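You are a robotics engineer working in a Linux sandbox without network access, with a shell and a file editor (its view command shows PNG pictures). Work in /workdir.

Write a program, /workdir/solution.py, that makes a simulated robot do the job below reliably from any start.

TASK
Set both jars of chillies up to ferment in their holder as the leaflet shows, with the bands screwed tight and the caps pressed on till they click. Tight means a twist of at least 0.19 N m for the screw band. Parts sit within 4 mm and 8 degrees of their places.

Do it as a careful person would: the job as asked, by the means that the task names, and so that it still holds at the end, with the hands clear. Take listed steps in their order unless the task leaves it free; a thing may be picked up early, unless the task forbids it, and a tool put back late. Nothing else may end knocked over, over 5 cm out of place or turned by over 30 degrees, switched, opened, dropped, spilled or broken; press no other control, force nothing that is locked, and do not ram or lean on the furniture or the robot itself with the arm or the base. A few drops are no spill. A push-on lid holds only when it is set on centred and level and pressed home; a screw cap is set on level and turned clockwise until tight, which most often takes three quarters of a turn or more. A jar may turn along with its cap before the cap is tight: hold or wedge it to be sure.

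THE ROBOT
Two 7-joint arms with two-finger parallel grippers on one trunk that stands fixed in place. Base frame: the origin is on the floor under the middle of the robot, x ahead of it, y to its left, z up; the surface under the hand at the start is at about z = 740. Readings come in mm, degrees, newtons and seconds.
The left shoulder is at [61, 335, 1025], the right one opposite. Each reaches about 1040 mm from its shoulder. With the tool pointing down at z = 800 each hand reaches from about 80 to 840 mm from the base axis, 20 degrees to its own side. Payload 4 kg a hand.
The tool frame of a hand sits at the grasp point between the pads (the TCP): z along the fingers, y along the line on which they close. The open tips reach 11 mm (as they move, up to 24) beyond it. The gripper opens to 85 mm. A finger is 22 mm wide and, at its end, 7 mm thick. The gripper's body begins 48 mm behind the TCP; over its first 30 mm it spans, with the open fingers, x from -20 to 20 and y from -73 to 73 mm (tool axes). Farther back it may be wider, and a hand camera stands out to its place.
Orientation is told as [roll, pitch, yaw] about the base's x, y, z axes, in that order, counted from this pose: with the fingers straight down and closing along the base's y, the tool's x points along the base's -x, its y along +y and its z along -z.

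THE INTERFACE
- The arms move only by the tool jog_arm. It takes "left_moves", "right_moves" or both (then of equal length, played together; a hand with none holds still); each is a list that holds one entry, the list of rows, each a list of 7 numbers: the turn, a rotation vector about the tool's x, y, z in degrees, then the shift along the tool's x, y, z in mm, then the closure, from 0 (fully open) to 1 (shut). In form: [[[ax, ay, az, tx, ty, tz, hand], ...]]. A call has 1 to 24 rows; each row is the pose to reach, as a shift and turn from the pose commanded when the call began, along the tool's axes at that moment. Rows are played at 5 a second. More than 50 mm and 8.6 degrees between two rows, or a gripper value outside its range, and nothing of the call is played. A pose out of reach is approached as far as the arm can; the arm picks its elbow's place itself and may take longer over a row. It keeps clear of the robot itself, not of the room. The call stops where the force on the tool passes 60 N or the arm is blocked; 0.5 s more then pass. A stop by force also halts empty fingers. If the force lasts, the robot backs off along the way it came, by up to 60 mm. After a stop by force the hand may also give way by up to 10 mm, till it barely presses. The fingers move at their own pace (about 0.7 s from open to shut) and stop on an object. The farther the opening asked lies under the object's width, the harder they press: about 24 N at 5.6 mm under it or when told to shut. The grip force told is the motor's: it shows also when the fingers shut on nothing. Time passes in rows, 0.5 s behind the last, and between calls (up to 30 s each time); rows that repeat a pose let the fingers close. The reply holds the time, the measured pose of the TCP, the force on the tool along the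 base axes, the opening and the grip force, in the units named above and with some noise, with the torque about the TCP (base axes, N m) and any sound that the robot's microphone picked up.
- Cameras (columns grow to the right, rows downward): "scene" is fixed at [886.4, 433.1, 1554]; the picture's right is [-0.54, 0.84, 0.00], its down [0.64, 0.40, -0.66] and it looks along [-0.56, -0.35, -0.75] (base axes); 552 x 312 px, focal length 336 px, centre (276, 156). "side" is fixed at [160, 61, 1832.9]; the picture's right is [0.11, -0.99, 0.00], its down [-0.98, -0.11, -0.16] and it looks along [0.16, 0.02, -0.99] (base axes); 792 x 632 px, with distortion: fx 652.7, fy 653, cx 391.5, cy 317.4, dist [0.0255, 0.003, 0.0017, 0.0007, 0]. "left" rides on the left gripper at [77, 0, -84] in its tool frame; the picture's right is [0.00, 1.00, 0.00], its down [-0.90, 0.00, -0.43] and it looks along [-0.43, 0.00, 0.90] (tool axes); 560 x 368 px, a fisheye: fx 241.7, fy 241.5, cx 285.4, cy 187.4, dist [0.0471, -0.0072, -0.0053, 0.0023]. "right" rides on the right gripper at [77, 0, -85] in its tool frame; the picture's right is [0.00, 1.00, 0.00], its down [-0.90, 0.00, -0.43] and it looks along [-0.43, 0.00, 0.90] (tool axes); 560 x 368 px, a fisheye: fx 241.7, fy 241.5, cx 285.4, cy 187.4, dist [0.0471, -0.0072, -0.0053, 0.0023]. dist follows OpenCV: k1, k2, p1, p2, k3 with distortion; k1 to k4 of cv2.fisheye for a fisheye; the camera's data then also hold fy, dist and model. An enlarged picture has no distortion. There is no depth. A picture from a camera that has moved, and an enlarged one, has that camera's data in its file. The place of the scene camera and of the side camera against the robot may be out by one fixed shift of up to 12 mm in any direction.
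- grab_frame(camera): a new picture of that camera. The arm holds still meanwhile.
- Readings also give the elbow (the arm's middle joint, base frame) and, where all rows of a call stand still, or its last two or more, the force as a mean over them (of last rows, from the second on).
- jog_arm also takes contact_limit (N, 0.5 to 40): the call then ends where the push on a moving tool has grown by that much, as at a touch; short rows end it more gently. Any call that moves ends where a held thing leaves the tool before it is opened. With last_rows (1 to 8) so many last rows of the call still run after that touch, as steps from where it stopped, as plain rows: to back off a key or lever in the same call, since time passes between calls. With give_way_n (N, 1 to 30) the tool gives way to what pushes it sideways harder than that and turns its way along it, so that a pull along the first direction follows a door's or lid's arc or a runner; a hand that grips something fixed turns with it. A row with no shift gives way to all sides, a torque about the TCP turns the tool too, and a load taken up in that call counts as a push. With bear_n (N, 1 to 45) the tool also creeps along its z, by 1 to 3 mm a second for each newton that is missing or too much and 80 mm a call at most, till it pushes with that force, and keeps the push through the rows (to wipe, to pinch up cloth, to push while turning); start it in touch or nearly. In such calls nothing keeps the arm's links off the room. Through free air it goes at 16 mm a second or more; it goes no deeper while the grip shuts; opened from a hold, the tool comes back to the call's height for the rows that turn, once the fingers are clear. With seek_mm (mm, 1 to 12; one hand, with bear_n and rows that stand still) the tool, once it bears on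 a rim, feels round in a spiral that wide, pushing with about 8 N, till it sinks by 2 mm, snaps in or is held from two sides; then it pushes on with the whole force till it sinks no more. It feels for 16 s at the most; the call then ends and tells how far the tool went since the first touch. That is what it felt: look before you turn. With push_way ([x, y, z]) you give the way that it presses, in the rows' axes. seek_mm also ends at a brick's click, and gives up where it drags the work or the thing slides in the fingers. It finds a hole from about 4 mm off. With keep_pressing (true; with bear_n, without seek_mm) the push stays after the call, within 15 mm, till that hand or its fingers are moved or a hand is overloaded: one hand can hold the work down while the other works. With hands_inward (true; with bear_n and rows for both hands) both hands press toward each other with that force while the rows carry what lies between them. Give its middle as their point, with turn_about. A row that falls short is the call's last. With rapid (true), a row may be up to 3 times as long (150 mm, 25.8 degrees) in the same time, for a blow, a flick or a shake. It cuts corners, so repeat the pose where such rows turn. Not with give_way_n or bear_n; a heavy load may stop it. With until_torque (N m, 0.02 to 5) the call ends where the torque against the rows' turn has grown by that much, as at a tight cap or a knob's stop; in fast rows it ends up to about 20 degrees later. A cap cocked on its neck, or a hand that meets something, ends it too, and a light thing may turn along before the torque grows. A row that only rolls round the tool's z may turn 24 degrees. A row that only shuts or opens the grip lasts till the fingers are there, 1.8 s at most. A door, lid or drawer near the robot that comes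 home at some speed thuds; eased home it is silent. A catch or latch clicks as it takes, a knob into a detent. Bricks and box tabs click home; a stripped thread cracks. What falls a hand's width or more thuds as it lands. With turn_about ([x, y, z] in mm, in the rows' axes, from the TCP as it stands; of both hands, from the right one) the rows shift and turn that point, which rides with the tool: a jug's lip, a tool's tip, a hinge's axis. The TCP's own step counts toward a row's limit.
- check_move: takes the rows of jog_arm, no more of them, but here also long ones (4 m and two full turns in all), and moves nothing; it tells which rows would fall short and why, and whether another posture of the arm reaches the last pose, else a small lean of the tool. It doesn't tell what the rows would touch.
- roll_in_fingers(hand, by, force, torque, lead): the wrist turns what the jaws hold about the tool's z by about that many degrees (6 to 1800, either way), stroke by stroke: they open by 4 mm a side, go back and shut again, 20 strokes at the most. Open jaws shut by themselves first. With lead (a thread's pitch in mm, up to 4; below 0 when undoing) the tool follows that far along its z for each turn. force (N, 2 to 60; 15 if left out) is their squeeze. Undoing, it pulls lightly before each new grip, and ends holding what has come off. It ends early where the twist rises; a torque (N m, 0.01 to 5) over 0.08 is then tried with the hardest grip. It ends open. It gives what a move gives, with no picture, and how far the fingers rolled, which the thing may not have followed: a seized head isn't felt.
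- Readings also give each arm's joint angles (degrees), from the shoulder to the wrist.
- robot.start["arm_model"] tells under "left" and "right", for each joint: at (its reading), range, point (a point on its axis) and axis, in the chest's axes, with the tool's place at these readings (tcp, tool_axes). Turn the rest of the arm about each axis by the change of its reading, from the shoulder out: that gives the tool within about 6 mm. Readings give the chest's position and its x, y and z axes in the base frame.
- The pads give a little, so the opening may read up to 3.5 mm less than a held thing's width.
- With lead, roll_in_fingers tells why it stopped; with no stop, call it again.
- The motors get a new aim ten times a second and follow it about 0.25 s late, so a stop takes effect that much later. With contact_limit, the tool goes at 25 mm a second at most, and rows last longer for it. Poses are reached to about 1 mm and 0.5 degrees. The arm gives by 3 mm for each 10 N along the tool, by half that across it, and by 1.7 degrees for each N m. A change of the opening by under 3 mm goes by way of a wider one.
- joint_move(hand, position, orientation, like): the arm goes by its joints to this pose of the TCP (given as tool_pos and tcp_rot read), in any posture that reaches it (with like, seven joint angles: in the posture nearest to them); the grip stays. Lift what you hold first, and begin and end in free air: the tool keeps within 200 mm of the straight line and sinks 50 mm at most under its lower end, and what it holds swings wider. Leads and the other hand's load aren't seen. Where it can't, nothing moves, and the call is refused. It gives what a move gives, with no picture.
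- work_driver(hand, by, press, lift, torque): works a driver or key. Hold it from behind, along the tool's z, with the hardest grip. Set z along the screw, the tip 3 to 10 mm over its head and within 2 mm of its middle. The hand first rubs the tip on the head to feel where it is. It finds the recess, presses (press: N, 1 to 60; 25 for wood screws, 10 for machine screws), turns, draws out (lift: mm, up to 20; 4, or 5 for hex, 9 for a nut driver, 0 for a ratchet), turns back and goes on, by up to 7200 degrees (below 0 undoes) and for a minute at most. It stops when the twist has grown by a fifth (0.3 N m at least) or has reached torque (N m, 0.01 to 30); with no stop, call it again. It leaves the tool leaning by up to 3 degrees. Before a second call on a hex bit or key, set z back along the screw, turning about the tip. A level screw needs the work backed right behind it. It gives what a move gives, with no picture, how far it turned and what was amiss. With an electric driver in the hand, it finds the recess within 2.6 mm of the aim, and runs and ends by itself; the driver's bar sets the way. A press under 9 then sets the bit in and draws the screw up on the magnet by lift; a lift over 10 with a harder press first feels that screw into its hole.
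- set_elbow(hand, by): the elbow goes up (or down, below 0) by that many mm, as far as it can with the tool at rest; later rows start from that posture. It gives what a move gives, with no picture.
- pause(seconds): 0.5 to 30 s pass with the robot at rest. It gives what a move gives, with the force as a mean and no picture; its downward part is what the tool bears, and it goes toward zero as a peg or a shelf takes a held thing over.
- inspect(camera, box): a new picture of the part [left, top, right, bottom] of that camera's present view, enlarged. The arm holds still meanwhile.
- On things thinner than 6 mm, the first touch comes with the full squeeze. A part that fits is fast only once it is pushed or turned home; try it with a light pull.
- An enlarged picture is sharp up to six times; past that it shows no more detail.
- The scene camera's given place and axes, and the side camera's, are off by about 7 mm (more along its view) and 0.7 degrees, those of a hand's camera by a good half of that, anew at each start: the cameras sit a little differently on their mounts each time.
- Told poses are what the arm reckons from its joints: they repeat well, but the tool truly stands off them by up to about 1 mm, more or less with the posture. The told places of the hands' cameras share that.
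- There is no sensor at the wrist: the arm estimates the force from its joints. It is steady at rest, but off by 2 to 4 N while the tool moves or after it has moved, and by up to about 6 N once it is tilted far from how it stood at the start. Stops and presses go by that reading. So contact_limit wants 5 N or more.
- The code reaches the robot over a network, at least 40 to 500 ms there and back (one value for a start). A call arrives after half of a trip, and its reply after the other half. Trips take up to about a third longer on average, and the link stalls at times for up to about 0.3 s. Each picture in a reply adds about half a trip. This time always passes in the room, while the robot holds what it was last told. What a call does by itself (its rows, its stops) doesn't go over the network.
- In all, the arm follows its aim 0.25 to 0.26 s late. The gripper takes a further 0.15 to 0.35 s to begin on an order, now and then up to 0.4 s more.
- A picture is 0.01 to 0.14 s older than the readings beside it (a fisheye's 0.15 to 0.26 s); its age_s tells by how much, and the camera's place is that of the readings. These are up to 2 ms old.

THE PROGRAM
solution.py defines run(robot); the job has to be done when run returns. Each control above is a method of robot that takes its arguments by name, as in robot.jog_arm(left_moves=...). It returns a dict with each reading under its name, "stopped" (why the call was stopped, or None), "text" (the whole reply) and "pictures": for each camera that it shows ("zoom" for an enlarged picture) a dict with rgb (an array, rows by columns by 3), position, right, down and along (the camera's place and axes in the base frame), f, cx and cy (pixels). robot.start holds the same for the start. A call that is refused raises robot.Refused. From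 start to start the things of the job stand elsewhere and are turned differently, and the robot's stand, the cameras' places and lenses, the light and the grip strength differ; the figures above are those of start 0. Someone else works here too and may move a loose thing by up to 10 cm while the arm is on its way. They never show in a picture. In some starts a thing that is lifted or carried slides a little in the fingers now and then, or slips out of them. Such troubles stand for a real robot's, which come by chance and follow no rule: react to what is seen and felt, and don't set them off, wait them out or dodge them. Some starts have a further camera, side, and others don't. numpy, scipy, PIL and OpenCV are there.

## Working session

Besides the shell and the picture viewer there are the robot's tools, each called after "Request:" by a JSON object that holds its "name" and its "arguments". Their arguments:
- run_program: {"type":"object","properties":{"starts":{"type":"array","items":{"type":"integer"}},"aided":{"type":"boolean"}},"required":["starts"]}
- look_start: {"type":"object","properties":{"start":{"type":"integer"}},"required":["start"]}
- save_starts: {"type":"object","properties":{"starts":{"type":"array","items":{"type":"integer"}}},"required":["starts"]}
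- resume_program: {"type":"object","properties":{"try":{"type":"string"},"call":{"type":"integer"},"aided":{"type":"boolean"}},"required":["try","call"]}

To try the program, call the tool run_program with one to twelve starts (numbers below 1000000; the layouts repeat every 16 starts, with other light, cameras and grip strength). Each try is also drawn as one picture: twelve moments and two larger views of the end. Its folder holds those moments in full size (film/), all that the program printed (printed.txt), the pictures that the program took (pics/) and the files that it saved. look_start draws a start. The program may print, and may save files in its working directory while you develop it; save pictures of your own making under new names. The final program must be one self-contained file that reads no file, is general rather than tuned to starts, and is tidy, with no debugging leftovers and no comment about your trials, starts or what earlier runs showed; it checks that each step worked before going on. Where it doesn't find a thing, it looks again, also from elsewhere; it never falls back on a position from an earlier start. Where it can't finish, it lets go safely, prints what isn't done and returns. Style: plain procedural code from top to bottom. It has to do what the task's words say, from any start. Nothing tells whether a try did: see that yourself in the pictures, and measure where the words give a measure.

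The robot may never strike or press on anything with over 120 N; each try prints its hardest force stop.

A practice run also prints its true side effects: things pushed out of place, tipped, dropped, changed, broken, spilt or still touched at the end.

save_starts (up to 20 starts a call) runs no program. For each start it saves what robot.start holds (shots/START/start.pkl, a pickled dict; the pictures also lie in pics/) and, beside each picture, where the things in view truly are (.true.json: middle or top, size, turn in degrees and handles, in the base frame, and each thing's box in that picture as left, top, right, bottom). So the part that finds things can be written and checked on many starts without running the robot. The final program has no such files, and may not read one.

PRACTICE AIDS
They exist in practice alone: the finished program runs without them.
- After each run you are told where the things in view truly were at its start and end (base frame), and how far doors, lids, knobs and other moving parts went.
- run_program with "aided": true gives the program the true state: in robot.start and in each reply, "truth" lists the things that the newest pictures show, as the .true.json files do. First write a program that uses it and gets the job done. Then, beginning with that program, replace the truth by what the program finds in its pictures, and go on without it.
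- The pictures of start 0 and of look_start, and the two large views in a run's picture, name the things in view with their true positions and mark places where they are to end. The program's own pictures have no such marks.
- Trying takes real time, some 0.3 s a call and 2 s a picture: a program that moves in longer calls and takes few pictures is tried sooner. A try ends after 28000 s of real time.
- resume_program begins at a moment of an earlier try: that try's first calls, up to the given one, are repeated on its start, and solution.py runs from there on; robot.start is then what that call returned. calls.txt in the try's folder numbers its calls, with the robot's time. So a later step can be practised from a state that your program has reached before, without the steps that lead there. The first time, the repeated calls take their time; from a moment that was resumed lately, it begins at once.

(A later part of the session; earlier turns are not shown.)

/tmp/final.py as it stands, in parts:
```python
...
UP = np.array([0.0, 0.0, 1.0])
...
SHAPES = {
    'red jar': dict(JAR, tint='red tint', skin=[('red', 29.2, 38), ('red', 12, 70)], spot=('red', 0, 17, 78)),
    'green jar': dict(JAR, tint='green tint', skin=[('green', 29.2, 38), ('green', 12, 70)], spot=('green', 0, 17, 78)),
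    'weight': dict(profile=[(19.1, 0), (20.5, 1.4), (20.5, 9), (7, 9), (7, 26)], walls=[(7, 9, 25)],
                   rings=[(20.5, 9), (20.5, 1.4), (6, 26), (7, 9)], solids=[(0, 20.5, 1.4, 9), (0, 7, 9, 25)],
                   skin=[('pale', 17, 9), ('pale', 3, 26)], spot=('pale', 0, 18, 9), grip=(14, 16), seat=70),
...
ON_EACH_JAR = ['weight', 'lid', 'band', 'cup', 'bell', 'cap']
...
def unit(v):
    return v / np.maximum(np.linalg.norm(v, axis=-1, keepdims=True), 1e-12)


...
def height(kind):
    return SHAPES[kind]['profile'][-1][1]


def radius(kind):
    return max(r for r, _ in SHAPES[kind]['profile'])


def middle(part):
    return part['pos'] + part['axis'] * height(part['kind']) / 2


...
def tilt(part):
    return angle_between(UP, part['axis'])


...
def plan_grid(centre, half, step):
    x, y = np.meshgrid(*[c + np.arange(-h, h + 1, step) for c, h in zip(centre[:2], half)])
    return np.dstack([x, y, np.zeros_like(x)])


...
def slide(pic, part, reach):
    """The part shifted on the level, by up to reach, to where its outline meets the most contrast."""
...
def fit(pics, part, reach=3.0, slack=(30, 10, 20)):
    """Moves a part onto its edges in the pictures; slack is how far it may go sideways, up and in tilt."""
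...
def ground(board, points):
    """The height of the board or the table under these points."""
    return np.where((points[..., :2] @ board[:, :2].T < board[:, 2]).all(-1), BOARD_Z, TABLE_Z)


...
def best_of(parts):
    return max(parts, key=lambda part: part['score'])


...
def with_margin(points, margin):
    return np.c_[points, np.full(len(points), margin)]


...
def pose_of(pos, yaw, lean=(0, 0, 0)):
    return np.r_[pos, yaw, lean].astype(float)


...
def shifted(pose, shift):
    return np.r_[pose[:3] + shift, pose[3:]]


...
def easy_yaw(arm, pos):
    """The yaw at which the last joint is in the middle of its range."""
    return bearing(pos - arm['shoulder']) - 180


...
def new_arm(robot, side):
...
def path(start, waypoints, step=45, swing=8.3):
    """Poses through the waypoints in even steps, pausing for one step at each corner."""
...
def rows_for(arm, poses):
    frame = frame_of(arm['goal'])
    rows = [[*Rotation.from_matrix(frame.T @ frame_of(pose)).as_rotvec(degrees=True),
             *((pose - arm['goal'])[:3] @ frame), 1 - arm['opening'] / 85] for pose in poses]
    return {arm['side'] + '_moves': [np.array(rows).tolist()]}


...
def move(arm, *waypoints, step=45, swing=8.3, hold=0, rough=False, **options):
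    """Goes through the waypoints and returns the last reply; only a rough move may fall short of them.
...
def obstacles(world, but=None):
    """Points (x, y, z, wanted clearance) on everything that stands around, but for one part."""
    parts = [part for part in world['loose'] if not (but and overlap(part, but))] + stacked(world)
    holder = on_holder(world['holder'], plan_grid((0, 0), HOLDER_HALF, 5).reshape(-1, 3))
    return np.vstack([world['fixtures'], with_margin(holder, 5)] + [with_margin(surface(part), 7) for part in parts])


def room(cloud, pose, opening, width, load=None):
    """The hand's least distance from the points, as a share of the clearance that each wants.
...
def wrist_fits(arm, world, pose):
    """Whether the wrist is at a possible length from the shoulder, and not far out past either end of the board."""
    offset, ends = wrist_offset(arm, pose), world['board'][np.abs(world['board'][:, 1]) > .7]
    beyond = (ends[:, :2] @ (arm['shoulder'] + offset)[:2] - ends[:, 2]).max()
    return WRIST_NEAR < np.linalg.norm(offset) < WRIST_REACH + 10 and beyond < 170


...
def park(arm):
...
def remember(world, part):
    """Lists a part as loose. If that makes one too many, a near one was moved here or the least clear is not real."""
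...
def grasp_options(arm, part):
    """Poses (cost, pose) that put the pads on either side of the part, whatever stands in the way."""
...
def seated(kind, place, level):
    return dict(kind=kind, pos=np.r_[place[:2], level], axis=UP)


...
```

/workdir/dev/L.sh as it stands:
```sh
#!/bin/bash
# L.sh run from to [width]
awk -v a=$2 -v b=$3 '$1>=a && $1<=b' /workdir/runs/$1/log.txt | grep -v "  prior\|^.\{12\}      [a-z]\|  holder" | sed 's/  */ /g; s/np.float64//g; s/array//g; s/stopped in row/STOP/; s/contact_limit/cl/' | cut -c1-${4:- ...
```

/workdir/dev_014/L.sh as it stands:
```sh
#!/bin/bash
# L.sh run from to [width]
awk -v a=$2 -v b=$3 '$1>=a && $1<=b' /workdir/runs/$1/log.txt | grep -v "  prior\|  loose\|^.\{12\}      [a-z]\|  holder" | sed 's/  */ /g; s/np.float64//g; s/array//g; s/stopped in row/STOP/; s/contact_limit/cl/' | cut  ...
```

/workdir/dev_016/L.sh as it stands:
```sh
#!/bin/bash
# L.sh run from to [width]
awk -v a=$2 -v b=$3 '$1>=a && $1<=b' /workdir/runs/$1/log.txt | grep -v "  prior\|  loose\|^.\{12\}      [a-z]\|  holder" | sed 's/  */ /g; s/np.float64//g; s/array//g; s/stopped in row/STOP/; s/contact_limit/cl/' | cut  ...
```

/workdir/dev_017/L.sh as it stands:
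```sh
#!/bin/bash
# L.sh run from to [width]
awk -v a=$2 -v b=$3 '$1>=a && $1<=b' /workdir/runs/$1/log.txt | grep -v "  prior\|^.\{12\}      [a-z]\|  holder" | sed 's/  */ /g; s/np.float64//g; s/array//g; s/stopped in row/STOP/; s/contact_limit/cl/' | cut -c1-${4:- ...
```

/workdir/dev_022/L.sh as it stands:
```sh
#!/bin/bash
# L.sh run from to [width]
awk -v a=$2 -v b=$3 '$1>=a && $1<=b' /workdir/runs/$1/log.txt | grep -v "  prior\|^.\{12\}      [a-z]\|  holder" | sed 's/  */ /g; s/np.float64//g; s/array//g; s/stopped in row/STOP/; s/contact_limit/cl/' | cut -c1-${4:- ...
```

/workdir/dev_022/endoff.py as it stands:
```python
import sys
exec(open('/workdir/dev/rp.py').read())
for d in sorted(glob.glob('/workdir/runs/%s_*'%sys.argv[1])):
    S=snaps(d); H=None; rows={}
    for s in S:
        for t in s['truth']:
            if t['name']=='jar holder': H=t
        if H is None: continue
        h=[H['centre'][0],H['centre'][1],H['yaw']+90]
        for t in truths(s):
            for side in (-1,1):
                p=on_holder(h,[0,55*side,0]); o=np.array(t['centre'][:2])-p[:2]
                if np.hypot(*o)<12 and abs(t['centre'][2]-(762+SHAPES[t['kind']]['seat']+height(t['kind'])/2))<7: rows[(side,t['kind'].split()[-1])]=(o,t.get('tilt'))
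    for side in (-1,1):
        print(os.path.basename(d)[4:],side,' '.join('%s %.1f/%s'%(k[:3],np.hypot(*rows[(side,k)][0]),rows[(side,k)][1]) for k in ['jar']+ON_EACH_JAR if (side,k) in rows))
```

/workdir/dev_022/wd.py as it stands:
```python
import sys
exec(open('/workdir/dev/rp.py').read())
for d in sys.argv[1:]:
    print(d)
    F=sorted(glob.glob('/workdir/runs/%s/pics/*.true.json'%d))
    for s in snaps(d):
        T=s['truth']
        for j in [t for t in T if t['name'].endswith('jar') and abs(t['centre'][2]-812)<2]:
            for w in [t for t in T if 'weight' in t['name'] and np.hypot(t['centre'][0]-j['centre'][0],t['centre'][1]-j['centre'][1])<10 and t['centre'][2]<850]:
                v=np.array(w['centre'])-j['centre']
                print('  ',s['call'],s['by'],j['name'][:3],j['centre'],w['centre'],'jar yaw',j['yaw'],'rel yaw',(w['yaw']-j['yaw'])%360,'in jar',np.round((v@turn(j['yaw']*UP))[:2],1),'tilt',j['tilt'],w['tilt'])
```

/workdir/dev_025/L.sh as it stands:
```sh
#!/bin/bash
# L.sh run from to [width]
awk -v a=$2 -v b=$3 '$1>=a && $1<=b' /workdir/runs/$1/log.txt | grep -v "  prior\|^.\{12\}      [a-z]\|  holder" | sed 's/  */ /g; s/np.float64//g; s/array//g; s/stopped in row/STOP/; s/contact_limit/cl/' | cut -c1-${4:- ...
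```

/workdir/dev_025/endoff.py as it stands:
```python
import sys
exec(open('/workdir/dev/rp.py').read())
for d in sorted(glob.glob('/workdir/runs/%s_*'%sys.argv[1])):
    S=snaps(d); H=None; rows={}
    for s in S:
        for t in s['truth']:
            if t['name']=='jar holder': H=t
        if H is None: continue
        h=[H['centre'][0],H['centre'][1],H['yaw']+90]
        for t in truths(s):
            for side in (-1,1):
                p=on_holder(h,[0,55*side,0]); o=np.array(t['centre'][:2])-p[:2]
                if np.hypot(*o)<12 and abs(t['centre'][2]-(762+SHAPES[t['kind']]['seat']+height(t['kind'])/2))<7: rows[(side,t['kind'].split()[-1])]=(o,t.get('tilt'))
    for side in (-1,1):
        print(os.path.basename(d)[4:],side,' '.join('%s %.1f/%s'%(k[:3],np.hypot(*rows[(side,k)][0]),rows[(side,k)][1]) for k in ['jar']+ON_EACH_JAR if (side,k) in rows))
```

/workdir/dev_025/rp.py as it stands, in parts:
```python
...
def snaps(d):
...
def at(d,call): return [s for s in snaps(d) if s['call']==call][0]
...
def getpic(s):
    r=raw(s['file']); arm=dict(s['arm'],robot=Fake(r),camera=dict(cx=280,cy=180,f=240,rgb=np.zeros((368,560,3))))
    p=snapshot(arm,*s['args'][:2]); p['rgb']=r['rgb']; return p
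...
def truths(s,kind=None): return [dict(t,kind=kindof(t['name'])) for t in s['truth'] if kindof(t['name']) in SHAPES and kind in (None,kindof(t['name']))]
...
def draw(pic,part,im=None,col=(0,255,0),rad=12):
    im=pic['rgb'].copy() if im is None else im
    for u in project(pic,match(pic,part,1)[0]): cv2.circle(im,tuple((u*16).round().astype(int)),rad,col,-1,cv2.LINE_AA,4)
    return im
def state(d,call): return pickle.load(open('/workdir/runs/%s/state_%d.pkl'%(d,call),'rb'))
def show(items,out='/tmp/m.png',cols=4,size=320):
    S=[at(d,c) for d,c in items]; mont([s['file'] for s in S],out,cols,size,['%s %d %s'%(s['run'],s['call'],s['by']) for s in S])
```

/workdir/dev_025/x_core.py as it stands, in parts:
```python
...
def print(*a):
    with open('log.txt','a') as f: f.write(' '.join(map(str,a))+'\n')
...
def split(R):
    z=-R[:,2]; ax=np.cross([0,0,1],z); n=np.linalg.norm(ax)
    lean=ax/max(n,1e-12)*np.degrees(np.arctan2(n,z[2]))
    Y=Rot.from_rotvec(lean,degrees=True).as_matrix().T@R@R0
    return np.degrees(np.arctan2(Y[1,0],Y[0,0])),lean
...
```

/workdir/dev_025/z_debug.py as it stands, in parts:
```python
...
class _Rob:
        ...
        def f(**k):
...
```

```bash
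cd /workdir && dev/L.sh 027_start172 340 445 150 | grep -v "  mv \| mv " | head -70
```

```text
 340 578.8 CHECK right hand would fall short: row 18, 19, 20, 21, 22, 23, 24 (row 18: the arm would meet the other arm; short by 23.0 mm and 7.0 degre
 341 578.8 grasp (([ 241.7, 114.1, 768.7, -224.6, -21.1, -21.4, 0. ]), 50) cpu 0.2
 343 584.2 MEAS cup 0.70 tilt 90 -> e 0.43 c 0.75 cup [241.2 115. 755.7] tilt 90.6 score 0.34 | err [-159.4 20.4 -27.7] tilt 0 yaw 64.0
 345 584.2 MEAS cup 0.66 tilt 90 -> e 1.00 c 1.00 cup [373.1 109.8 750.5] tilt 0.3 score 1.00 | err [ 1. -1.1 0.5] tilt 0 yaw 64.0
 346 584.2 MEAS cup 0.61 tilt 86 -> e 0.58 c 1.00 cup [238.1 196.9 755.9] tilt 89.4 score 0.55 | err [-151.5 58. -26.7] tilt 0 yaw 64.0
 347 584.2 MEAS cup 0.57 tilt 89 -> e 0.39 c 1.00 cup [216.7 27.2 755.6] tilt 87.7 score 0.36 | err [-155.6 -116.7 -26.1] tilt 0 yaw 64.0
 348 584.2 MEAS cup 0.56 tilt 89 -> e 0.53 c 0.89 cup [237.8 197.1 756.2] tilt 89.9 score 0.47 | err [-151.1 57.8 -26.7] tilt 0 yaw 64.0
 349 584.2 MEAS cup 0.56 tilt 93 -> e 0.44 c 1.00 cup [433.2 44. 765.3] tilt 89.8 score 0.41 | err [-69.1 0.3 -0.6] tilt 90 yaw -95.0
 349 584.2 loose 5 of 6 cpu 8.3
 349 584.2 PRINT green jar: the cup is not where it was
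 354 600.6 MEAS cup 0.67 tilt 86 -> e 0.51 c 0.93 cup [241.1 164.2 756.7] tilt 92.2 score 0.46 | err [-131.5 20.3 -27.5] tilt 0 yaw 64.0
 355 600.6 MEAS cup 0.61 tilt 93 -> e 0.41 c 1.00 cup [421.5 51.7 766.2] tilt 88.9 score 0.38 | err [-64.4 3.7 0.8] tilt 90 yaw -95.0
 356 600.6 MEAS cup 0.56 tilt 85 -> e 0.46 c 0.86 cup [563.6 157.6 765.3] tilt 90.0 score 0.40 | err [106.4 126.5 -0.7] tilt 90 yaw -95.0
 357 600.6 MEAS cup 0.55 tilt 91 -> e 0.47 c 0.87 cup [492.7 -7.4 765.8] tilt 88.9 score 0.41 | err [-9.5 6.4 0.4] tilt 90 yaw -95.0
 357 600.6 loose 5 of 6 cpu 12.0
 360 616.0 MEAS cup 0.70 tilt 89 -> e 0.51 c 1.00 cup [ 680.7 -418.3 740.4] tilt 2.5 score 0.51 | err [ 195.7 -432.2 7.4] tilt 90 yaw -95.0
 361 616.0 MEAS cup 0.68 tilt 92 -> e 0.59 c 1.00 cup [ 708.1 -470.5 758.9] tilt 91.8 score 0.56 | err [ 222.7 -452.5 -8.1] tilt 90 yaw -95.0
 362 616.0 MEAS cup 0.68 tilt 87 -> e 0.50 c 1.00 cup [ 717.1 -472.7 756.7] tilt 90.2 score 0.47 | err [ 230.6 -454.8 -9.4] tilt 90 yaw -95.0
 363 616.0 MEAS cup 0.63 tilt 89 -> e 0.48 c 1.00 cup [ 252.6 -122. 756.2] tilt 89.1 score 0.45 | err [-200.4 -137.8 -9.3] tilt 90 yaw -95.0
 364 616.0 MEAS cup 0.62 tilt 90 -> e 0.57 c 1.00 cup [ 622.1 -431.7 755.6] tilt 85.4 score 0.54 | err [ 135.6 -479.6 -7.7] tilt 90 yaw -95.0
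 365 616.0 MEAS cup 0.61 tilt 90 -> e 0.76 c 0.65 cup [283. -63.4 756.4] tilt 89.8 score 0.60 | err [-112.1 -198. -26.5] tilt 0 yaw 64.0
 366 616.0 MEAS cup 0.56 tilt 92 -> e 0.49 c 1.00 cup [ 607.6 -481.8 756. ] tilt 90.0 score 0.46 | err [ 138.5 -525.1 -10. ] tilt 90 yaw -95.0
 366 616.0 loose 5 of 6 cpu 13.2
 370 637.8 MEAS cup 0.89 tilt 92 -> e 0.86 c 1.00 cup [453.6 16.7 765.5] tilt 91.5 score 0.82 | err [ 0.5 -1.6 -1.4] tilt 90 yaw -95.0
 370 637.8 loose 6 of 6 cpu 4.2
 372 644.8 CHECK right hand would fall short: row 14, 15, 16, 17, 18, 19, 20, 21, 22, 24 (row 14: joint 6, 7 at its end (1 is at the shoulder); short 
 372 644.8 grasp None cpu 0.1
 374 649.5 MEAS cup 0.82 tilt 92 -> e 0.89 c 1.00 cup [454.2 17.3 767.1] tilt 91.6 score 0.86 | err [ 1.1 -0.5 0.2] tilt 90 yaw -95.0
 376 649.5 MEAS bell 0.70 tilt 88 -> e 0.57 c 1.00 bell [584.5 141.7 760.7] tilt 93.8 score 0.52 | err [ 238.4 -187.7 -8.5] tilt 0 yaw -70.0
 376 649.5 loose 6 of 6 cpu 0.6
 376 649.5 CLOSE cup [454.2 17.3 767.1] tilt 91.6 score 0.89 | err [ 1.1 -0.5 0.2] tilt 90 yaw -95.0 cpu 0.7
 377 649.5 CHECK right hand would fall short: row 16, 17, 18, 19, 20, 21 (row 16: joint 6, 7 at its end (1 is at the shoulder); short by 1.0 mm and 75
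 377 649.5 grasp None cpu 0.1
 377 649.5 PRINT green jar: no clear grasp of the cup was found
 379 652.6 CHECK right hand would fall short: row 15, 16, 17, 18, 19, 20, 21 (row 15: joint 6, 7 at its end (1 is at the shoulder); short by 1.0 mm an
 379 652.6 grasp None cpu 0.1
 381 654.6 MEAS cup 1.00 tilt 92 -> e 0.91 c 1.00 cup [454.4 17.4 767.6] tilt 91.8 score 0.88 | err [ 1.3 -0.3 0.6] tilt 90 yaw -95.0
 383 654.6 MEAS bell 0.84 tilt 91 -> e 0.51 c 1.00 bell [583.7 137.6 760.6] tilt 91.7 score 0.48 | err [ 237.6 -192.5 -7.9] tilt 0 yaw -70.0
 384 654.6 MEAS bell 0.82 tilt 95 -> e 0.62 c 1.00 bell [583. 135.9 761. ] tilt 90.5 score 0.59 | err [ 237. -194. -7.1] tilt 0 yaw -70.0
 384 654.6 loose 6 of 6 cpu 1.1
 384 654.6 CLOSE cup [454.4 17.4 767.6] tilt 91.8 score 0.91 | err [ 1.3 -0.3 0.5] tilt 90 yaw -95.0 cpu 1.2
 385 654.6 CHECK right hand would fall short: row 15, 16, 17, 18, 19, 20, 21 (row 15: joint 6, 7 at its end (1 is at the shoulder); short by 0.0 mm an
 385 654.6 grasp None cpu 0.1
 385 654.6 PRINT green jar: no clear grasp of the cup was found
 388 661.9 CHECK left hand would fall short: row 14, 15, 16, 17, 18, 19 (row 14: joint 6, 7 at its end (1 is at the shoulder); short by 5.0 mm and 52.
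 388 661.9 grasp None cpu 0.1
 390 666.7 MEAS cup 1.00 tilt 92 -> e 0.90 c 1.00 cup [452.9 16.5 765.4] tilt 90.2 score 0.87 | err [-0.2 -1.4 -0.7] tilt 90 yaw -95.0
 392 666.7 MEAS bell 0.95 tilt 91 -> e 0.55 c 1.00 bell [ 588.4 -123.7 760.7] tilt 90.8 score 0.52 | err [112.4 217.4 -7.5] tilt 0 yaw -169.0
 392 666.7 loose 6 of 6 cpu 0.5
 392 666.7 CLOSE cup [453.1 16.3 764.6] tilt 89.4 score 0.92 | err [-0.1 -1.5 -1. ] tilt 90 yaw -95.0 cpu 0.6
 393 666.7 CHECK left hand would fall short: row 15, 16, 17, 18, 19, 20 (row 15: joint 6, 7 at its end (1 is at the shoulder); short by 0.0 mm and 76.
 393 666.7 grasp None cpu 0.1
 393 666.7 PRINT green jar: no clear grasp of the cup was found
 395 669.5 CHECK left hand would fall short: row 14, 15, 16, 17, 18, 19, 20 (row 14: joint 6, 7 at its end (1 is at the shoulder); short by 0.0 mm and
 395 669.5 grasp None cpu 0.1
 397 671.4 MEAS cup 1.00 tilt 89 -> e 0.92 c 1.00 cup [453.1 16.6 764.4] tilt 89.2 score 0.89 | err [-0. -1.1 -1.2] tilt 90 yaw -95.0
 399 671.4 MEAS bell 0.74 tilt 90 -> e 0.48 c 1.00 bell [ 577.8 -121.7 760.6] tilt 90.1 score 0.45 | err [101.8 219. -7.5] tilt 0 yaw -169.0
 399 671.4 loose 6 of 6 cpu 0.6
 399 671.4 CLOSE cup [453.1 16.5 764.2] tilt 89.2 score 0.93 | err [-0. -1.2 -1.3] tilt 90 yaw -95.0 cpu 0.6
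 400 671.4 CHECK left hand would fall short: row 15, 16, 17, 18, 19, 20 (row 15: joint 6, 7 at its end (1 is at the shoulder); short by 0.0 mm and 76.
 400 671.4 grasp None cpu 0.1
 400 671.4 PRINT green jar: no clear grasp of the cup was found
 403 678.9 grasp (([ 372.8, 111.7, 817.2, -270. , 0. , -0. , 0. ]), 50) cpu 0.3
 405 684.2 MEAS cup 0.99 tilt 0 -> e 0.99 c 1.00 cup [372.5 110.9 750.2] tilt 0.1 score 0.99 | err [ 0.5 -0.1 0.2] tilt 0 yaw 64.0
 406 684.2 loose 6 of 6 cpu 0.1
 406 684.2 CLOSE cup [372.5 110.9 750.2] tilt 0.1 score 0.99 | err [ 0.5 -0.1 0.2] tilt 0 yaw 64.0 cpu 0.3
 407 684.2 grasp (([ 372.5, 110.9, 817.2, -270. , 0. , -0. , 0. ]), 50) cpu 0.4
 414 696.5 HELD cup [530.9 -45.3 918.2] tilt 0.1 score 0.99 | err [-0.1 -0.4 0.2] tilt 0 yaw 154.0 tool [-0.7 0.3 66.7] [-0. 0.]
 415 696.5 TARGET [570.3 -46.6] pocket [569.5 -45.4]
 418 702.4 LOWER above 3.2 foot [570.1 -46.2 103.2]
```

```bash
cd /workdir && grep " CHECK" runs/027_start172/log.txt | cut -c1-420 | sed -n '1p;2p;5p;9,12p'; dev/L.sh 027_start172 1 340 150 | grep " cup" | grep -v "score 0.[0-5]. |" | head -20;  dev/L.sh 027_start172 426 470 130 | grep -v "MEAS\|CHECK\|loose" | head -40
```

```text
 338  578.8   CHECK right hand would fall short: row 14, 15, 16, 17, 18, 19, 20, 21, 22 (row 14: the arm would meet the other arm; short by 26.0 mm and 5.0 degrees; no clear posture reaches the last pose from here; it does with the tool turned by [7.0, -7.0, 11.0] degrees about the base axes)
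 339  578.8   CHECK right hand would fall short: row 13, 14, 15, 16, 17, 18, 19, 20 (row 13: the arm would meet the other arm; short by 20.0 mm and 4.0 degrees; no clear posture reaches the last pose from here; it does with the tool turned by [8.0, -8.0, 10.0] degrees about the base axes)
 377  649.5   CHECK right hand would fall short: row 16, 17, 18, 19, 20, 21 (row 16: joint 6, 7 at its end (1 is at the shoulder); short by 1.0 mm and 75.0 degrees; another posture of the arm reaches the last pose)
 393  666.7   CHECK left hand would fall short: row 15, 16, 17, 18, 19, 20 (row 15: joint 6, 7 at its end (1 is at the shoulder); short by 0.0 mm and 76.0 degrees; another posture of the arm reaches the last pose)
 395  669.5   CHECK left hand would fall short: row 14, 15, 16, 17, 18, 19, 20 (row 14: joint 6, 7 at its end (1 is at the shoulder); short by 0.0 mm and 76.0 degrees; another posture of the arm reaches the last pose)
 400  671.4   CHECK left hand would fall short: row 15, 16, 17, 18, 19, 20 (row 15: joint 6, 7 at its end (1 is at the shoulder); short by 0.0 mm and 76.0 degrees; another posture of the arm reaches the last pose)
 424  711.4   CHECK left hand would fall short: row 14, 15, 16, 17, 18, 19 (row 14: joint 6, 7 at its end (1 is at the shoulder); short by 5.0 mm and 52.0 degrees; another posture of the arm reaches the last pose)
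 45 83.1 MEAS cup 0.77 tilt 93 -> e 0.99 c 1.00 cup [372.8 111.7 749.7] tilt 0.3 score 0.99 | err [ 0.9 0.6 -0.3] tilt 0 yaw 64.0
 48 83.1 MEAS cup 0.70 tilt 85 -> e 0.60 c 1.00 cup [ 535.5 -168.6 750. ] tilt 0.2 score 0.60 | err [ 49.5 -183.8 17. ] tilt 90 yaw -95.0
 49 83.1 MEAS cup 0.66 tilt 89 -> e 0.63 c 0.95 cup [ 533.3 -172.3 750.2] tilt 2.0 score 0.62 | err [ 47.6 -188.4 17.2] tilt 90 yaw -95.0
 79 117.3 MEAS cup 0.67 tilt 88 -> e 0.99 c 1.00 cup [371.3 110.1 749.1] tilt 0.1 score 0.99 | err [-0.8 -0.9 -0.9] tilt 0 yaw 64.0
 90 135.7 MEAS cup 0.58 tilt 89 -> e 0.82 c 0.76 cup [284.7 71.7 755.6] tilt 90.1 score 0.70 | err [-110.8 -16.2 -27.4] tilt 0 yaw 64.0
 337 578.8 ===== green jar cup
 428 716.9 CLOSE cup [453.1 16.4 764.3] tilt 89.2 score 0.95 | err [-0.1 -1.4 -1.2] tilt 90 yaw -95.0 cpu 0.6
 429 716.9 grasp None cpu 0.1
 429 716.9 PRINT red jar: no clear grasp of the cup was found
 430 719.9 mv l [518.9 16.6 925. -90.1 0. 0.2] e [0.1 0.1 0.4] F [0.2, 0.4, -1.1] Tz 0.02 w 85.3 {'rough': True} 
 431 719.9 grasp None cpu 0.1
 432 721.8 mv l [518.9 16.5 884.6 -90.1 0.1 0.2] e [ 0.1 0.2 -0.2] F [-0.1, 0.5, 0.9] Tz 0.0 w 85.3 
 435 721.8 CLOSE cup [453. 16.5 764.1] tilt 89.1 score 0.94 | err [-0.1 -1.3 -1.3] tilt 90 yaw -95.0 cpu 0.7
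 436 721.8 grasp None cpu 0.1
 436 721.8 PRINT red jar: no clear grasp of the cup was found
 437 724.8 mv l [519.2 16.4 925.3 -90.1 0. 0.2] e [0.4 0.1 0.6] F [-0.9, 1.4, -2.2] Tz -0.14 w 85.3 {'rough': True} 
 438 728.7 mv l [ 428.5 470.4 1080.2 -90.1 0. 0.2] e [-1.5 0.4 0.2] F [-0.5, -0.3, 0.2] Tz 0.06 w 85.3 {'rough': True} 
 439 728.7 grasp (([505.4, 12.1, 780.1, -4.8, -0.1, -0.9, 0. ]), 50) cpu 0.1
 441 737.0 mv r [504.6 10.8 857. -4.8 -0.2 -0.8] e [ 0.3 -1.4 -1. ] F [0.1, -0.4, -0.9] Tz 0.07 w 49.9 
 443 737.0 CLOSE cup [454.8 17.7 767.5] tilt 92.3 score 0.88 | err [ 1.6 -0.4 0.2] tilt 90 yaw -95.0 cpu 1.0
 444 737.0 grasp (([496.1, 13.8, 781. , -5.4, 0.2, 2.3, -0. ]), 50) cpu 0.1
 445 740.1 mv r [498. 12.9 816.4 -5.3 -0. 1.9] e [ 0.5 -0.8 -0.6] F [-1.6, 0.3, 0.2] Tz 0.11 w 49.9 
 447 742.9 mv r [496.8 13.2 779.9 -5.3 0.2 2.4] e [ 0.6 -0.4 -0.6] F [-0.1, -0.6, -0.7] Tz 0.04 w 49.9 {'cl': 8} 
 448 744.5 mv r [496.8 13.2 780. -5.3 0.2 2.4] e F [-0.3, -0.4, -0.7] Tz 0.02 w 31.2 
 449 745.6 mv r [496.5 13.4 810.3 -5.3 0.3 2.4] e [ 0.1 -0.1 0. ] F [1.7, -1.0, 0.1] Tz -0.1 w 31.2 
 451 752.7 mv r [ 531.6 64.6 948.4 -180. -0.2 0.1] e [ 0.2 0. -0.6] F [0.5, 0.6, -0.5] Tz -0.03 w 31.2 
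 452 752.7 HELD cup [573.5 64. 933.1] tilt 88.8 score 0.86 | err [-0.5 -0.8 -0.2] tilt 88 yaw 102.0 tool [41.9 0.6 15.2] [-57.3 -0
 453 752.7 TARGET [569.5 63.7] pocket [569.4 64.6]
 456 763.0 mv r [555.9 69.4 946.2 -22.1 -34.3 -82.3] e [-0.2 0.4 -1. ] F [-3.7, 0.1, -2.9] Tz 0.37 w 31.2 
 457 764.8 mv r [556.5 69.2 927.1 -22.1 -34.3 -82.3] e [ 0.4 0.2 -0.1] F [-3.6, 0.6, -3.8] Tz 0.38 w 31.2 
 458 767.4 mv r [556.2 69.9 908.8 -22.2 -34.2 -82.3] e [0.1 0.9 4.6] F [-3.1, -0.1, -2.9] Tz 0.47 w 31.2 {'cl': 6} STOP 8 (right h
 458 767.4 LOWER above 4.7 foot [569.7 64.5 104.7]
 459 768.9 mv r [556.2 69.9 908.7 -22.1 -34.3 -82.3] e F [-2.8, 0.1, -3.1] Tz 0.36 w 46.0 
 460 770.2 mv r [556.3 69.5 943.8 -22.2 -34.2 -82.2] e [ 0.1 -0.4 0. ] F [-3.6, -0.5, -3.5] Tz 0.2 w 46.0 
 461 774.1 mv r [583.4 57.5 999.4 -22.1 0. -0. ] e [-0.2 -0.5 -0.1] F [0.3, -1.6, -0.7] Tz 0.1 w 46.0 
 462 774.1 PLACED cup [570.5 63.5 865.5] tilt 0.1 score 0.99 | err [ 0.4 -0.5 0.5] tilt 0 yaw -35.0 shift [ 0.9 -0.3 0.5]
 462 774.1 ===== red jar bell
 463 778.1 mv r [ 431.4 -470.8 1081.3 -79.8 -0.2 -0. ] e [ 1.4 -0.8 1.3] F [0.4, 1.1, -1.2] Tz 0.0 w 46.0 {'rough': True} 
 464 778.1 grasp (([363.2, 328.8, 797.8, -90. , 0. , -0. , 0. ]), 40) cpu 0.2
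 465 781.6 mv l [361.4 329.4 858. -89.9 0.1 0.1] e [-1.8 0.6 0. ] F [-1.3, 0.2, 0.3] Tz 0.12 w 39.5 
 467 781.6 CLOSE bell [363.8 328.3 748.8] tilt 0.4 score 0.98 | err [-0.3 -0.8 -1.2] tilt 0 yaw -70.0 cpu 0.4
 468 781.6 grasp (([363.8, 328.3, 797.8, -90. , 0. , -0. , 0. ]), 40) cpu 0.2
 469 784.2 mv l [363. 328.8 820.2 -89.9 0.1 0.1] e [-0.8 0.5 -0.5] F [-0.3, 0.7, 0.6] Tz -0.07 w 39.5 
```

```bash
cd /workdir && cat > /tmp/t.py <<'EOF'
exec(open('/workdir/dev/rp.py').read())
d='027_start172'
print(sorted(int(f.split('_')[-1][:-4]) for f in glob.glob('runs/'+d+'/state*')))
arms,world=state(d,337)
s=at(d,374); 
world['loose']=at(d,376)['world']['loose']
cup=[p for p in world['loose'] if p['kind']=='cup' and tilt(p)>60][0]; print(cup)
remember(world,cup)
fx=world['fixtures']; near=fx[np.hypot(*(fx[:,:2]-middle(cup)[:2]).T)<90]
print(len(near), near.min(0), near.max(0))
for arm in arms:
    part=cup
    width, cloud = SHAPES[part['kind']]['grip'][0], obstacles(world, but=part)
    floor = plan_grid(middle(part), (100, 100), 4).reshape(-1, 3)
    floor[:, 2] = ground(world['board'] + [0, 0, 2], floor)
    cloud = np.vstack([cloud[np.hypot(*(cloud[:, :2] - part['pos'][:2]).T) < 260], with_margin(floor, 1.5)])
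    print(arm['side'],easy_yaw(arm,part['pos']))
    for cost,pose in grasp_options(arm,part):
        sh=[room(cloud,pose,width+e,width) for e in (18,8)]
        if max(sh)>-.5: print('  %.1f'%cost,pose,wrist_fits(arm, world, shifted(pose, 10 * UP)),np.round(sh,2))
show([(d,90),(d,370),(d,374),(d,443)])
EOF
python3 /tmp/t.py; grep " CHECK" runs/027_start172/log.txt | awk '$1==372' | cut -c1-400; awk '$1>366 && $1<400' runs/027_start172/joints.txt
```

```text
[99, 121, 143, 173, 195, 215, 236, 286, 337, 422, 462, 483, 505, 526]
{'kind': 'cup', 'pos': array([454.22,  17.29, 767.12]), 'axis': array([ 1.  , -0.08, -0.03]), 'edges': np.float64(0.8921130895614624), 'colours': np.float64(1.0), 'score': 1}
205 [402.33 -38.68 767.     5.  ] [434.33  61.32 767.     5.  ]
left -218.93705116504128
  3.9 [ 507.24   12.81  780.79 -364.82    0.14    1.61   -0.  ] True [0.36 0.36]
  4.5 [ 495.41   13.81  781.12 -364.82    0.14    1.61   -0.  ] True [1.61 1.61]
  5.1 [ 507.36   12.8   784.78 -364.82    0.14    1.61   -0.  ] True [0.36 0.36]
  5.7 [ 495.52   13.8   785.12 -364.82    0.14    1.61   -0.  ] True [1.61 1.61]
  4.9 [ 507.36   12.8   784.78 -184.82    0.14    1.61   -0.  ] True [-0.49 -0.49]
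  5.5 [ 495.52   13.8   785.12 -184.82    0.14    1.61   -0.  ] True [-0.49 -0.49]
right -138.14302272907887
  3.9 [507.24  12.81 780.79  -4.82   0.14   1.61  -0.  ] True [0.36 0.36]
  4.5 [495.41  13.81 781.12  -4.82   0.14   1.61  -0.  ] True [1.61 1.61]
  5.1 [507.36  12.8  784.78  -4.82   0.14   1.61  -0.  ] True [0.36 0.36]
  5.7 [495.52  13.8  785.12  -4.82   0.14   1.61  -0.  ] True [1.61 1.61]
  4.9 [ 507.36   12.8   784.78 -184.82    0.14    1.61   -0.  ] True [-0.49 -0.49]
  5.5 [ 495.52   13.8   785.12 -184.82    0.14    1.61   -0.  ] True [-0.49 -0.49]
 372  644.8   CHECK right hand would fall short: row 14, 15, 16, 17, 18, 19, 20, 21, 22, 24 (row 14: joint 6, 7 at its end (1 is at the shoulder); short by 6.0 mm and 59.0 degrees; another posture of the arm reaches the last pose)
367 right [430, -470, 1080, -270, 0, 0] [7, 13, 36, 88, -8, 82, -61] [155, -325, 1435] park
368 left [519, 127, 1080, -90, 0, 0] [35, 27, 19, 66, -8, 88, -107] [221, 225, 1399] go_to_view
371 left [428, 471, 1079, -90, 0, 0] [3, 12, 30, 88, -6, 81, -62] [150, 332, 1436] park
373 right [518, 5, 882, -270, 0, 0] [47, 44, 20, 74, -15, 65, -115] [265, -121, 1327] travel
378 right [519, 5, 923, -270, 0, 0] [47, 41, 21, 71, -14, 71, -116] [256, -130, 1339] recover
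380 right [520, 6, 884, -270, 0, 0] [47, 44, 20, 73, -15, 65, -115] [265, -121, 1327] travel
386 right [520, 6, 925, -270, 0, 0] [47, 42, 21, 70, -14, 71, -116] [257, -130, 1338] recover
387 right [430, -471, 1079, -270, 0, 0] [6, 13, 35, 88, -7, 82, -61] [155, -327, 1435] park
389 left [520, 18, 885, -90, 0, 0] [43, 42, 16, 77, -12, 63, -115] [270, 144, 1339] travel
394 left [520, 17, 926, -90, 0, 0] [43, 39, 16, 74, -11, 69, -116] [259, 152, 1350] recover
396 left [518, 16, 885, -90, 0, 0] [43, 42, 16, 77, -12, 63, -115] [269, 143, 1339] travel
```

View /tmp/m.png

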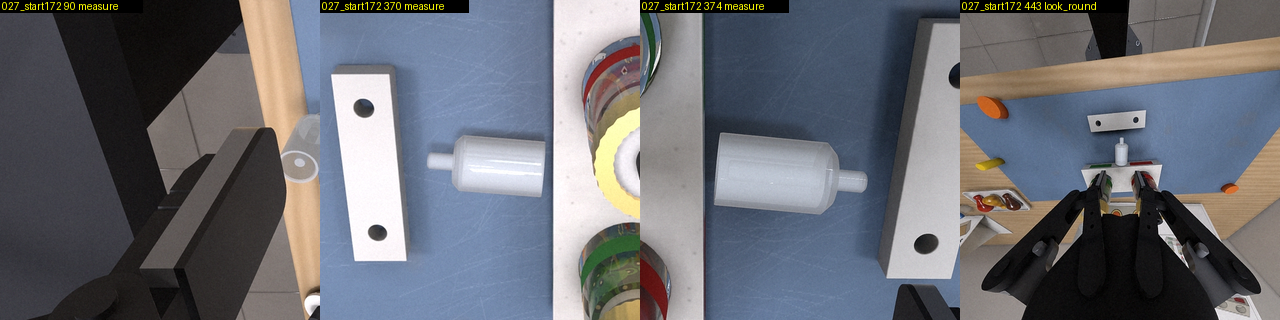

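```bash
cd /workdir && cat dev/wd.py; python3 dev/wd.py 027; python3 dev/endoff.py 027; grep -h "===== .* weight\|CENTRE\|PLACED weight\|HELD weight" runs/027_start172/log.txt runs/027_start167/log.txt | sed 's/  */ /g' | cut -c1-150
cat /tmp/final.py > solution.py; cat >> solution.py <<'EOF'


def run(robot):
    arms = [new_arm(robot, 'left'), new_arm(robot, 'right')]
    park(arms[0]); arm = arms[1]
    move(arm, pose_of([450, -100, 1050], -270))
    poses = path(arm['goal'], [pose_of([505, 12, 950], -5)])
    poses = [poses[int(i)] for i in np.linspace(0, len(poses) - 1, 24)]
    rows = np.array(rows_for(arm, poses)['right_moves'][0])
    print(robot.check_move(right_moves=[rows.tolist()])['text'][:300])
    for i in range(1, 24):
        if np.linalg.norm(rows[i, :3] - rows[i - 1, :3]) > 180: rows[i, :3] -= 360 * unit(rows[i, :3])
    print(rows[:, 2].round())
    print(robot.check_move(right_moves=[rows.tolist()])['text'][:300])
    poses = path(arm['goal'], [pose_of([505, 12, 950], -5, (30, 20, 0))])
    poses = [poses[int(i)] for i in np.linspace(0, len(poses) - 1, 24)]
    rows = np.array(rows_for(arm, poses)['right_moves'][0])
    print(robot.check_move(right_moves=[rows.tolist()])['text'][:300])
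    for i in range(1, 24):
        if np.linalg.norm(rows[i, :3] - rows[i - 1, :3]) > 180: rows[i, :3] -= 360 * unit(rows[i, :3])
    print(robot.check_move(right_moves=[rows.tolist()])['text'][:300])
EOF
```

```text
import sys
exec(open('/workdir/dev/rp.py').read())
for d in sorted(glob.glob('/workdir/runs/%s*'%sys.argv[1])):
    S=snaps(d); steps=[(int(l.split()[0]),l.split()[3][0]+l.split()[-1]) for l in open(d+'/log.txt') if '=====' in l]
    for jar in ('red jar','green jar'):
        out=[];last=None
        for s in S:
            T=truths(s); J=[t for t in T if t['kind']==jar]
            if not J: continue
            J=J[0]; B=[t for t in T if t['kind']==(sys.argv[2] if len(sys.argv)>2 else 'weight') and np.hypot(*(np.array(t['centre'])-J['centre'])[:2])<8 and t['centre'][2]<(912 if len(sys.argv)>2 else 847)]
            if B:
                o=np.array(B[0]['centre'][:2])
                if last is None or np.abs(o-last).max()>1.1: out.append('%d(%s):%s'%(s['call'],[n for c,n in steps if c<s['call']][-1],(o-J['centre'][:2]).astype(int).tolist())); last=o
        if len(out)>1: print(os.path.basename(d)[4:],jar[0],' '.join(out))
start163 g 169(gweight):[2, 2] 178(gweight):[0, 1]
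start167 r 149(rweight):[0, 2] 158(rweight):[1, 0] 240(rband):[0, -2]
start167 g 179(gweight):[-1, -1] 325(gcup):[-1, 0]
start172 g 195(gweight):[0, 0] 343(gcup):[-1, 1]
start163 -1 jar 0.0/0 wei 1.4/0 lid 0.0/0 ban 0.0/0 cup 0.0/0 bel 1.4/0 cap 0.0/0
start163 1 jar 0.0/0 wei 0.0/0 lid 0.0/0 ban 0.0/0 cup 1.0/0 bel 0.0/0 cap 1.0/0
start167 -1 jar 1.0/0 wei 2.0/0 lid 1.0/0 ban 1.0/0 cup 1.4/0 bel 2.2/0 cap 1.4/0
start167 1 jar 0.0/0 wei 3.2/0 lid 0.0/0 ban 0.0/0 cup 0.0/0 bel 1.4/0 cap 0.0/0
start172 -1 jar 0.0/0 wei 1.4/0 lid 1.0/0 ban 0.0/0 cup 1.0/0 bel 1.4/0 cap 1.0/0
start172 1 jar 1.0/0 wei 3.6/0 lid 1.0/0 ban 1.0/0 cup 1.4/0 bel 1.4/0 cap 1.4/0
 143 235.5 ===== red jar weight
 155 251.8 HELD weight [533.7 65.2 904.9] tilt 13.9 score 1.00 | err [-0.5 0. 0.5] tilt 13 yaw 0.0 tool [ 2.5 -0.6 39.4] [-13.4 0.7]
 164 265.9 PLACED weight [569.1 63.5 832.2] tilt 2.5 score 0.63 | err [ 1.6 -3.8 0.1] tilt 0 yaw 132.0 shift [-0.5 -1.2 0.2]
 164 265.9 CENTRE [ 0.5 1.2 -0.2]
 173 277.9 PLACED weight [569.7 63.5 832.3] tilt 0.6 score 0.60 | err [ 2.6 -4.5 0.3] tilt 0 yaw 132.0 shift [ 0.1 -1.1 0.3]
 173 277.9 ===== green jar weight
 187 304.7 HELD weight [532.7 -45.2 900.5] tilt 0.6 score 0.88 | err [-0.3 -1.1 0.5] tilt 1 yaw 61.0 tool [ 0.3 0.7 38.9] [-0.1 -0.5]
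 195 315.3 PLACED weight [571.1 -45.6 832.6] tilt 0.3 score 0.99 | err [ 0.1 -0.5 0.6] tilt 0 yaw 58.0 shift [0.4 0.5 0.6]
 127 205.8 ===== red jar weight
 141 230.1 HELD weight [479.3 15.8 900.6] tilt 0.3 score 0.83 | err [-1.8 0.8 0.6] tilt 0 yaw 148.0 tool [-0.6 -0.7 39.5] [-0.2 0.2]
 149 240.5 PLACED weight [517.6 16.6 832.4] tilt 0.3 score 0.99 | err [-1.3 -0.4 0.4] tilt 0 yaw 147.0 shift [-0.7 1.9 0.4]
 149 240.5 CENTRE [ 0.7 -1.9 -0.4]
 158 252.7 PLACED weight [518.5 15.3 833. ] tilt 0.3 score 0.97 | err [-1.5 0.4 1. ] tilt 0 yaw 147.0 shift [0.2 0.7 1. ]
 158 252.7 ===== green jar weight
 171 274.6 HELD weight [478.9 -95.7 901.4] tilt 0.3 score 0.91 | err [-0.2 -0.7 1.4] tilt 0 yaw 51.0 tool [-1. 0.4 38.9] [-0.1 -0.2]
 179 285.2 PLACED weight [519.7 -96.1 833.1] tilt 0.1 score 0.97 | err [-0.3 -1.1 1.1] tilt 0 yaw 54.0 shift [ 0.1 -0.1 1.1]
 405 662.2 CENTRE [ 1.6 0.7 -0.1]
 415 680.2 CENTRE [ 2. -0.2 -0. ]
```

Request:
{"name": "run_program", "arguments": {"starts": [172], "aided": true}}

```text
start 172: the program ran to its end; ended at 12 s after 7 calls; force stops 0; side effects: none; picture: runs/028_start172/film.png
truly, at the start (base frame, mm): red chilli jar middle [595.0, 183.0, 800.0], turned 75.0 degrees; pickling weight middle [571.0, 398.0, 761.0], turned -56.0 degrees; grommet lid middle [431.0, 257.0, 762.0], turned -68.0 degrees; airlock cup middle [372.0, 111.0, 783.0], turned 64.0 degrees; airlock bell middle [364.0, 329.0, 768.0], turned -70.0 degrees; green chilli jar middle [532.0, -163.0, 800.0], turned -136.0 degrees; pickling weight middle [662.0, -352.0, 763.0], turned 61.0 degrees; grommet lid middle [344.0, -134.0, 757.0], turned -135.0 degrees; airlock cup middle [486.0, 15.0, 766.0], turned -95.0 degrees; airlock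 bell middle [494.0, -341.0, 768.0], turned -169.0 degrees; screw band middle [511.0, 219.0, 758.0], turned 105.0 degrees; airlock cap middle [653.0, 372.0, 756.0], turned 152.0 degrees; screw band middle [563.0, -354.0, 758.0], turned 72.0 degrees; airlock cap middle [374.0, -246.0, 756.0], turned 150.0 degrees; blue prep board middle [520.0, 10.0, 753.0], turned -90.0 degrees; jar holder middle [570.0, 10.0, 765.0], turned -90.0 degrees
truly, at the end (base frame, mm): red chilli jar middle [595.0, 183.0, 800.0], turned 75.0 degrees; pickling weight middle [571.0, 398.0, 761.0], turned -56.0 degrees; grommet lid middle [431.0, 257.0, 762.0], turned -68.0 degrees; airlock cup middle [372.0, 111.0, 783.0], turned 64.0 degrees; airlock bell middle [364.0, 329.0, 768.0], turned -70.0 degrees; green chilli jar middle [532.0, -163.0, 800.0], turned -136.0 degrees; pickling weight middle [662.0, -352.0, 763.0], turned 61.0 degrees; grommet lid middle [344.0, -134.0, 757.0], turned -135.0 degrees; airlock cup middle [486.0, 15.0, 766.0], turned -95.0 degrees; airlock bell middle [494.0, -341.0, 768.0], turned -169.0 degrees; screw band middle [511.0, 219.0, 758.0], turned 105.0 degrees; airlock cap middle [653.0, 372.0, 756.0], turned 152.0 degrees; screw band middle [563.0, -354.0, 758.0], turned 72.0 degrees; airlock cap middle [374.0, -246.0, 756.0], turned 150.0 degrees; jar holder middle [570.0, 10.0, 765.0], turned -90.0 degrees; blue prep board middle [520.0, 10.0, 753.0], turned -90.0 degrees
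right hand would fall short: row 17, 18, 19, 20, 21, 22, 23, 24 (row 17: joint 6, 7 at its end (1 is at the shoulder); short by 3.0 mm and 79.0 degrees; another posture of the arm reaches the last pose)
[  -8.  -17.  -25.  -41.  -50.  -58.  -75.  -83.  -91. -108. -116. -124.
 -141. -149. -157. -174. -182. -191. -207. -215. -224. -240. -249. -265.]
every row is in reach
right hand would fall short: row 17, 18, 19, 20, 21, 22, 23, 24 (row 17: joint 6, 7 at its end (1 is at the shoulder); short by 3.0 mm and 83.0 degrees; another posture of the arm reaches the last pose)
every row is in reach
```

```bash
cd /workdir && cat > /tmp/t.py <<'EOF'
exec(open('/workdir/dev/rp.py').read())
ims=[]
for d,c in (('027_start172',164),('027_start172',173)):
    s=at(d,c); pic=getpic(s); part=seated('weight',s['args'][0],832)
    G=[fit([pic], part, 3, (30, 3, 4))]+[fit([pic], slide(pic, dict(part, pos=part['pos'] + z * UP), 9), 4) for z in (0, 5, 10)]
    for g in G: print(g['pos'],'%.1f %.2f %.2f'%(tilt(g),g['edges'],g['score']))
    print([t['centre'] for t in truths(s,'weight')])
    ims+= [cv2.resize(draw(pic,g,rad=20),(400,400)) for g in (G[0],best_of(G))]
cv2.imwrite('/tmp/m.png',np.hstack(ims)[:,:,::-1])
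EOF
python3 /tmp/t.py; cat runs/02[2-7]*/log.txt | grep PLACED | awk '{for(i=1;i<=NF;i++) if($i=="score") print $4, int($(i+1)*10)/10}' | sort | uniq -c | awk '{printf "%s:%s=%s  ",$2,$3,$1}'
```

```text
[569.15  63.46 832.15] 2.5 0.63 0.63
[566.45  65.64 832.01] 3.3 0.92 0.92
[566.45  65.64 832.03] 3.3 0.91 0.91
[566.44  65.66 832.09] 3.4 0.91 0.91
[[567.0, 67.0, 845.0], [662.0, -352.0, 763.0]]
[569.72  63.5  832.3 ] 0.6 0.60 0.60
[566.65  66.83 832.29] 3.2 0.84 0.84
[566.64  66.83 832.3 ] 3.3 0.84 0.84
[566.64  66.84 832.32] 3.3 0.85 0.85
[[567.0, 68.0, 845.0], [662.0, -352.0, 763.0]]
band:0.8=4  band:0.9=82  band:1=2  bell:0.6=1  bell:0.7=37  bell:0.8=11  bell:0.9=3  cap:0.9=27  cap:1=16  cup:0.9=42  cup:1=1  green:0.4=3  green:0.5=5  green:0.6=6  green:0.7=9  lid:0.8=2  lid:0.9=40  lid:1=1  red:0.4=2  red:0.5=15  red:0.6=5  red:0.7=1  weight:0.6=2  weight:0.8=2  weight:0.9=46  
```

View /tmp/m.png

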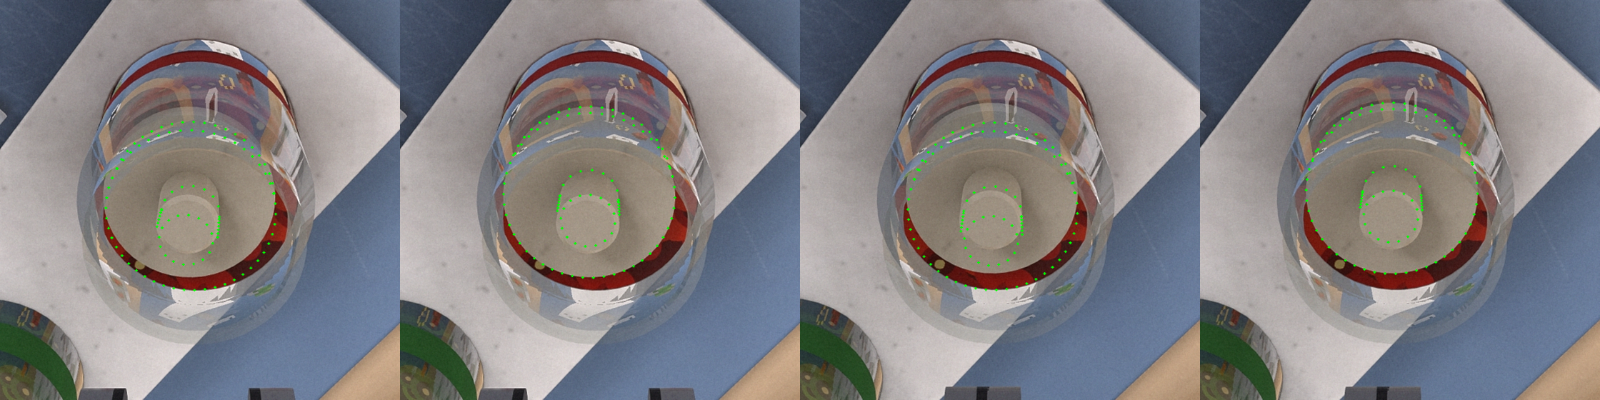

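```bash
cd /workdir && cat > /tmp/t.py <<'EOF'
exec(open('/workdir/dev/rp.py').read())
import collections
R=collections.defaultdict(list)
for d in sorted(glob.glob('runs/02[2347]_*')):
    d=os.path.basename(d)
    for s in snaps(d):
        if s['by']!='look_at_placed': continue
        m,half=s['args']
        kind=[k for k in ON_EACH_JAR if abs(22+height(k)/2+radius(k)/2-half)<.01]
        if not kind: continue
        kind=kind[0]; part=dict(kind=kind,pos=m-height(kind)/2*UP,axis=UP)
        T=[t for t in truths(s,kind) if np.linalg.norm(m-t['centre'])<15]
        if not T: continue
        pic=getpic(s); g=fit([pic], part, 3, (30, 3, 4))
        if g['score']>=.9: continue
        G=[g]+[fit([pic], slide(pic, dict(part, pos=part['pos'] + z * UP), 9), 4) for z in (0, 5, 10)]
        b=best_of(G); e0,e1=[middle(x)-T[0]['centre'] for x in (g,b)]
        R[kind].append((np.hypot(*e0[:2]),np.hypot(*e1[:2]),abs(e0[2]),abs(e1[2]),tilt(g),tilt(b)))
        if np.linalg.norm(e0-e1)>1: print(d,s['call'],kind,'%.2f %.2f'%(g['score'],b['score']),e0,e1,'%.1f %.1f'%(tilt(g),tilt(b)))
for k,v in R.items(): v=np.array(v); print(k,len(v),v.mean(0),v.max(0))
EOF
python3 /tmp/t.py
```

```text
027_start172 164 weight 0.63 0.92 [ 1.62 -3.76  0.14] [-1.   -0.77 -0.01] 2.5 3.3
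027_start172 173 weight 0.60 0.85 [ 2.59 -4.49  0.3 ] [-0.83 -0.59  0.3 ] 0.6 3.3
bell 49 [0.89 0.89 0.27 0.26 0.17 0.18] [2.08 2.08 0.88 1.04 0.41 0.39]
band 4 [0.85 0.87 0.52 0.61 0.51 0.58] [1.51 1.51 0.91 0.99 0.64 0.67]
lid 2 [1.22 1.22 0.21 0.21 0.15 0.15] [1.54 1.54 0.42 0.41 0.2  0.19]
weight 4 [2.73 0.98 0.29 0.28 0.86 1.72] [5.18 1.3  0.49 0.49 2.52 3.27]
```

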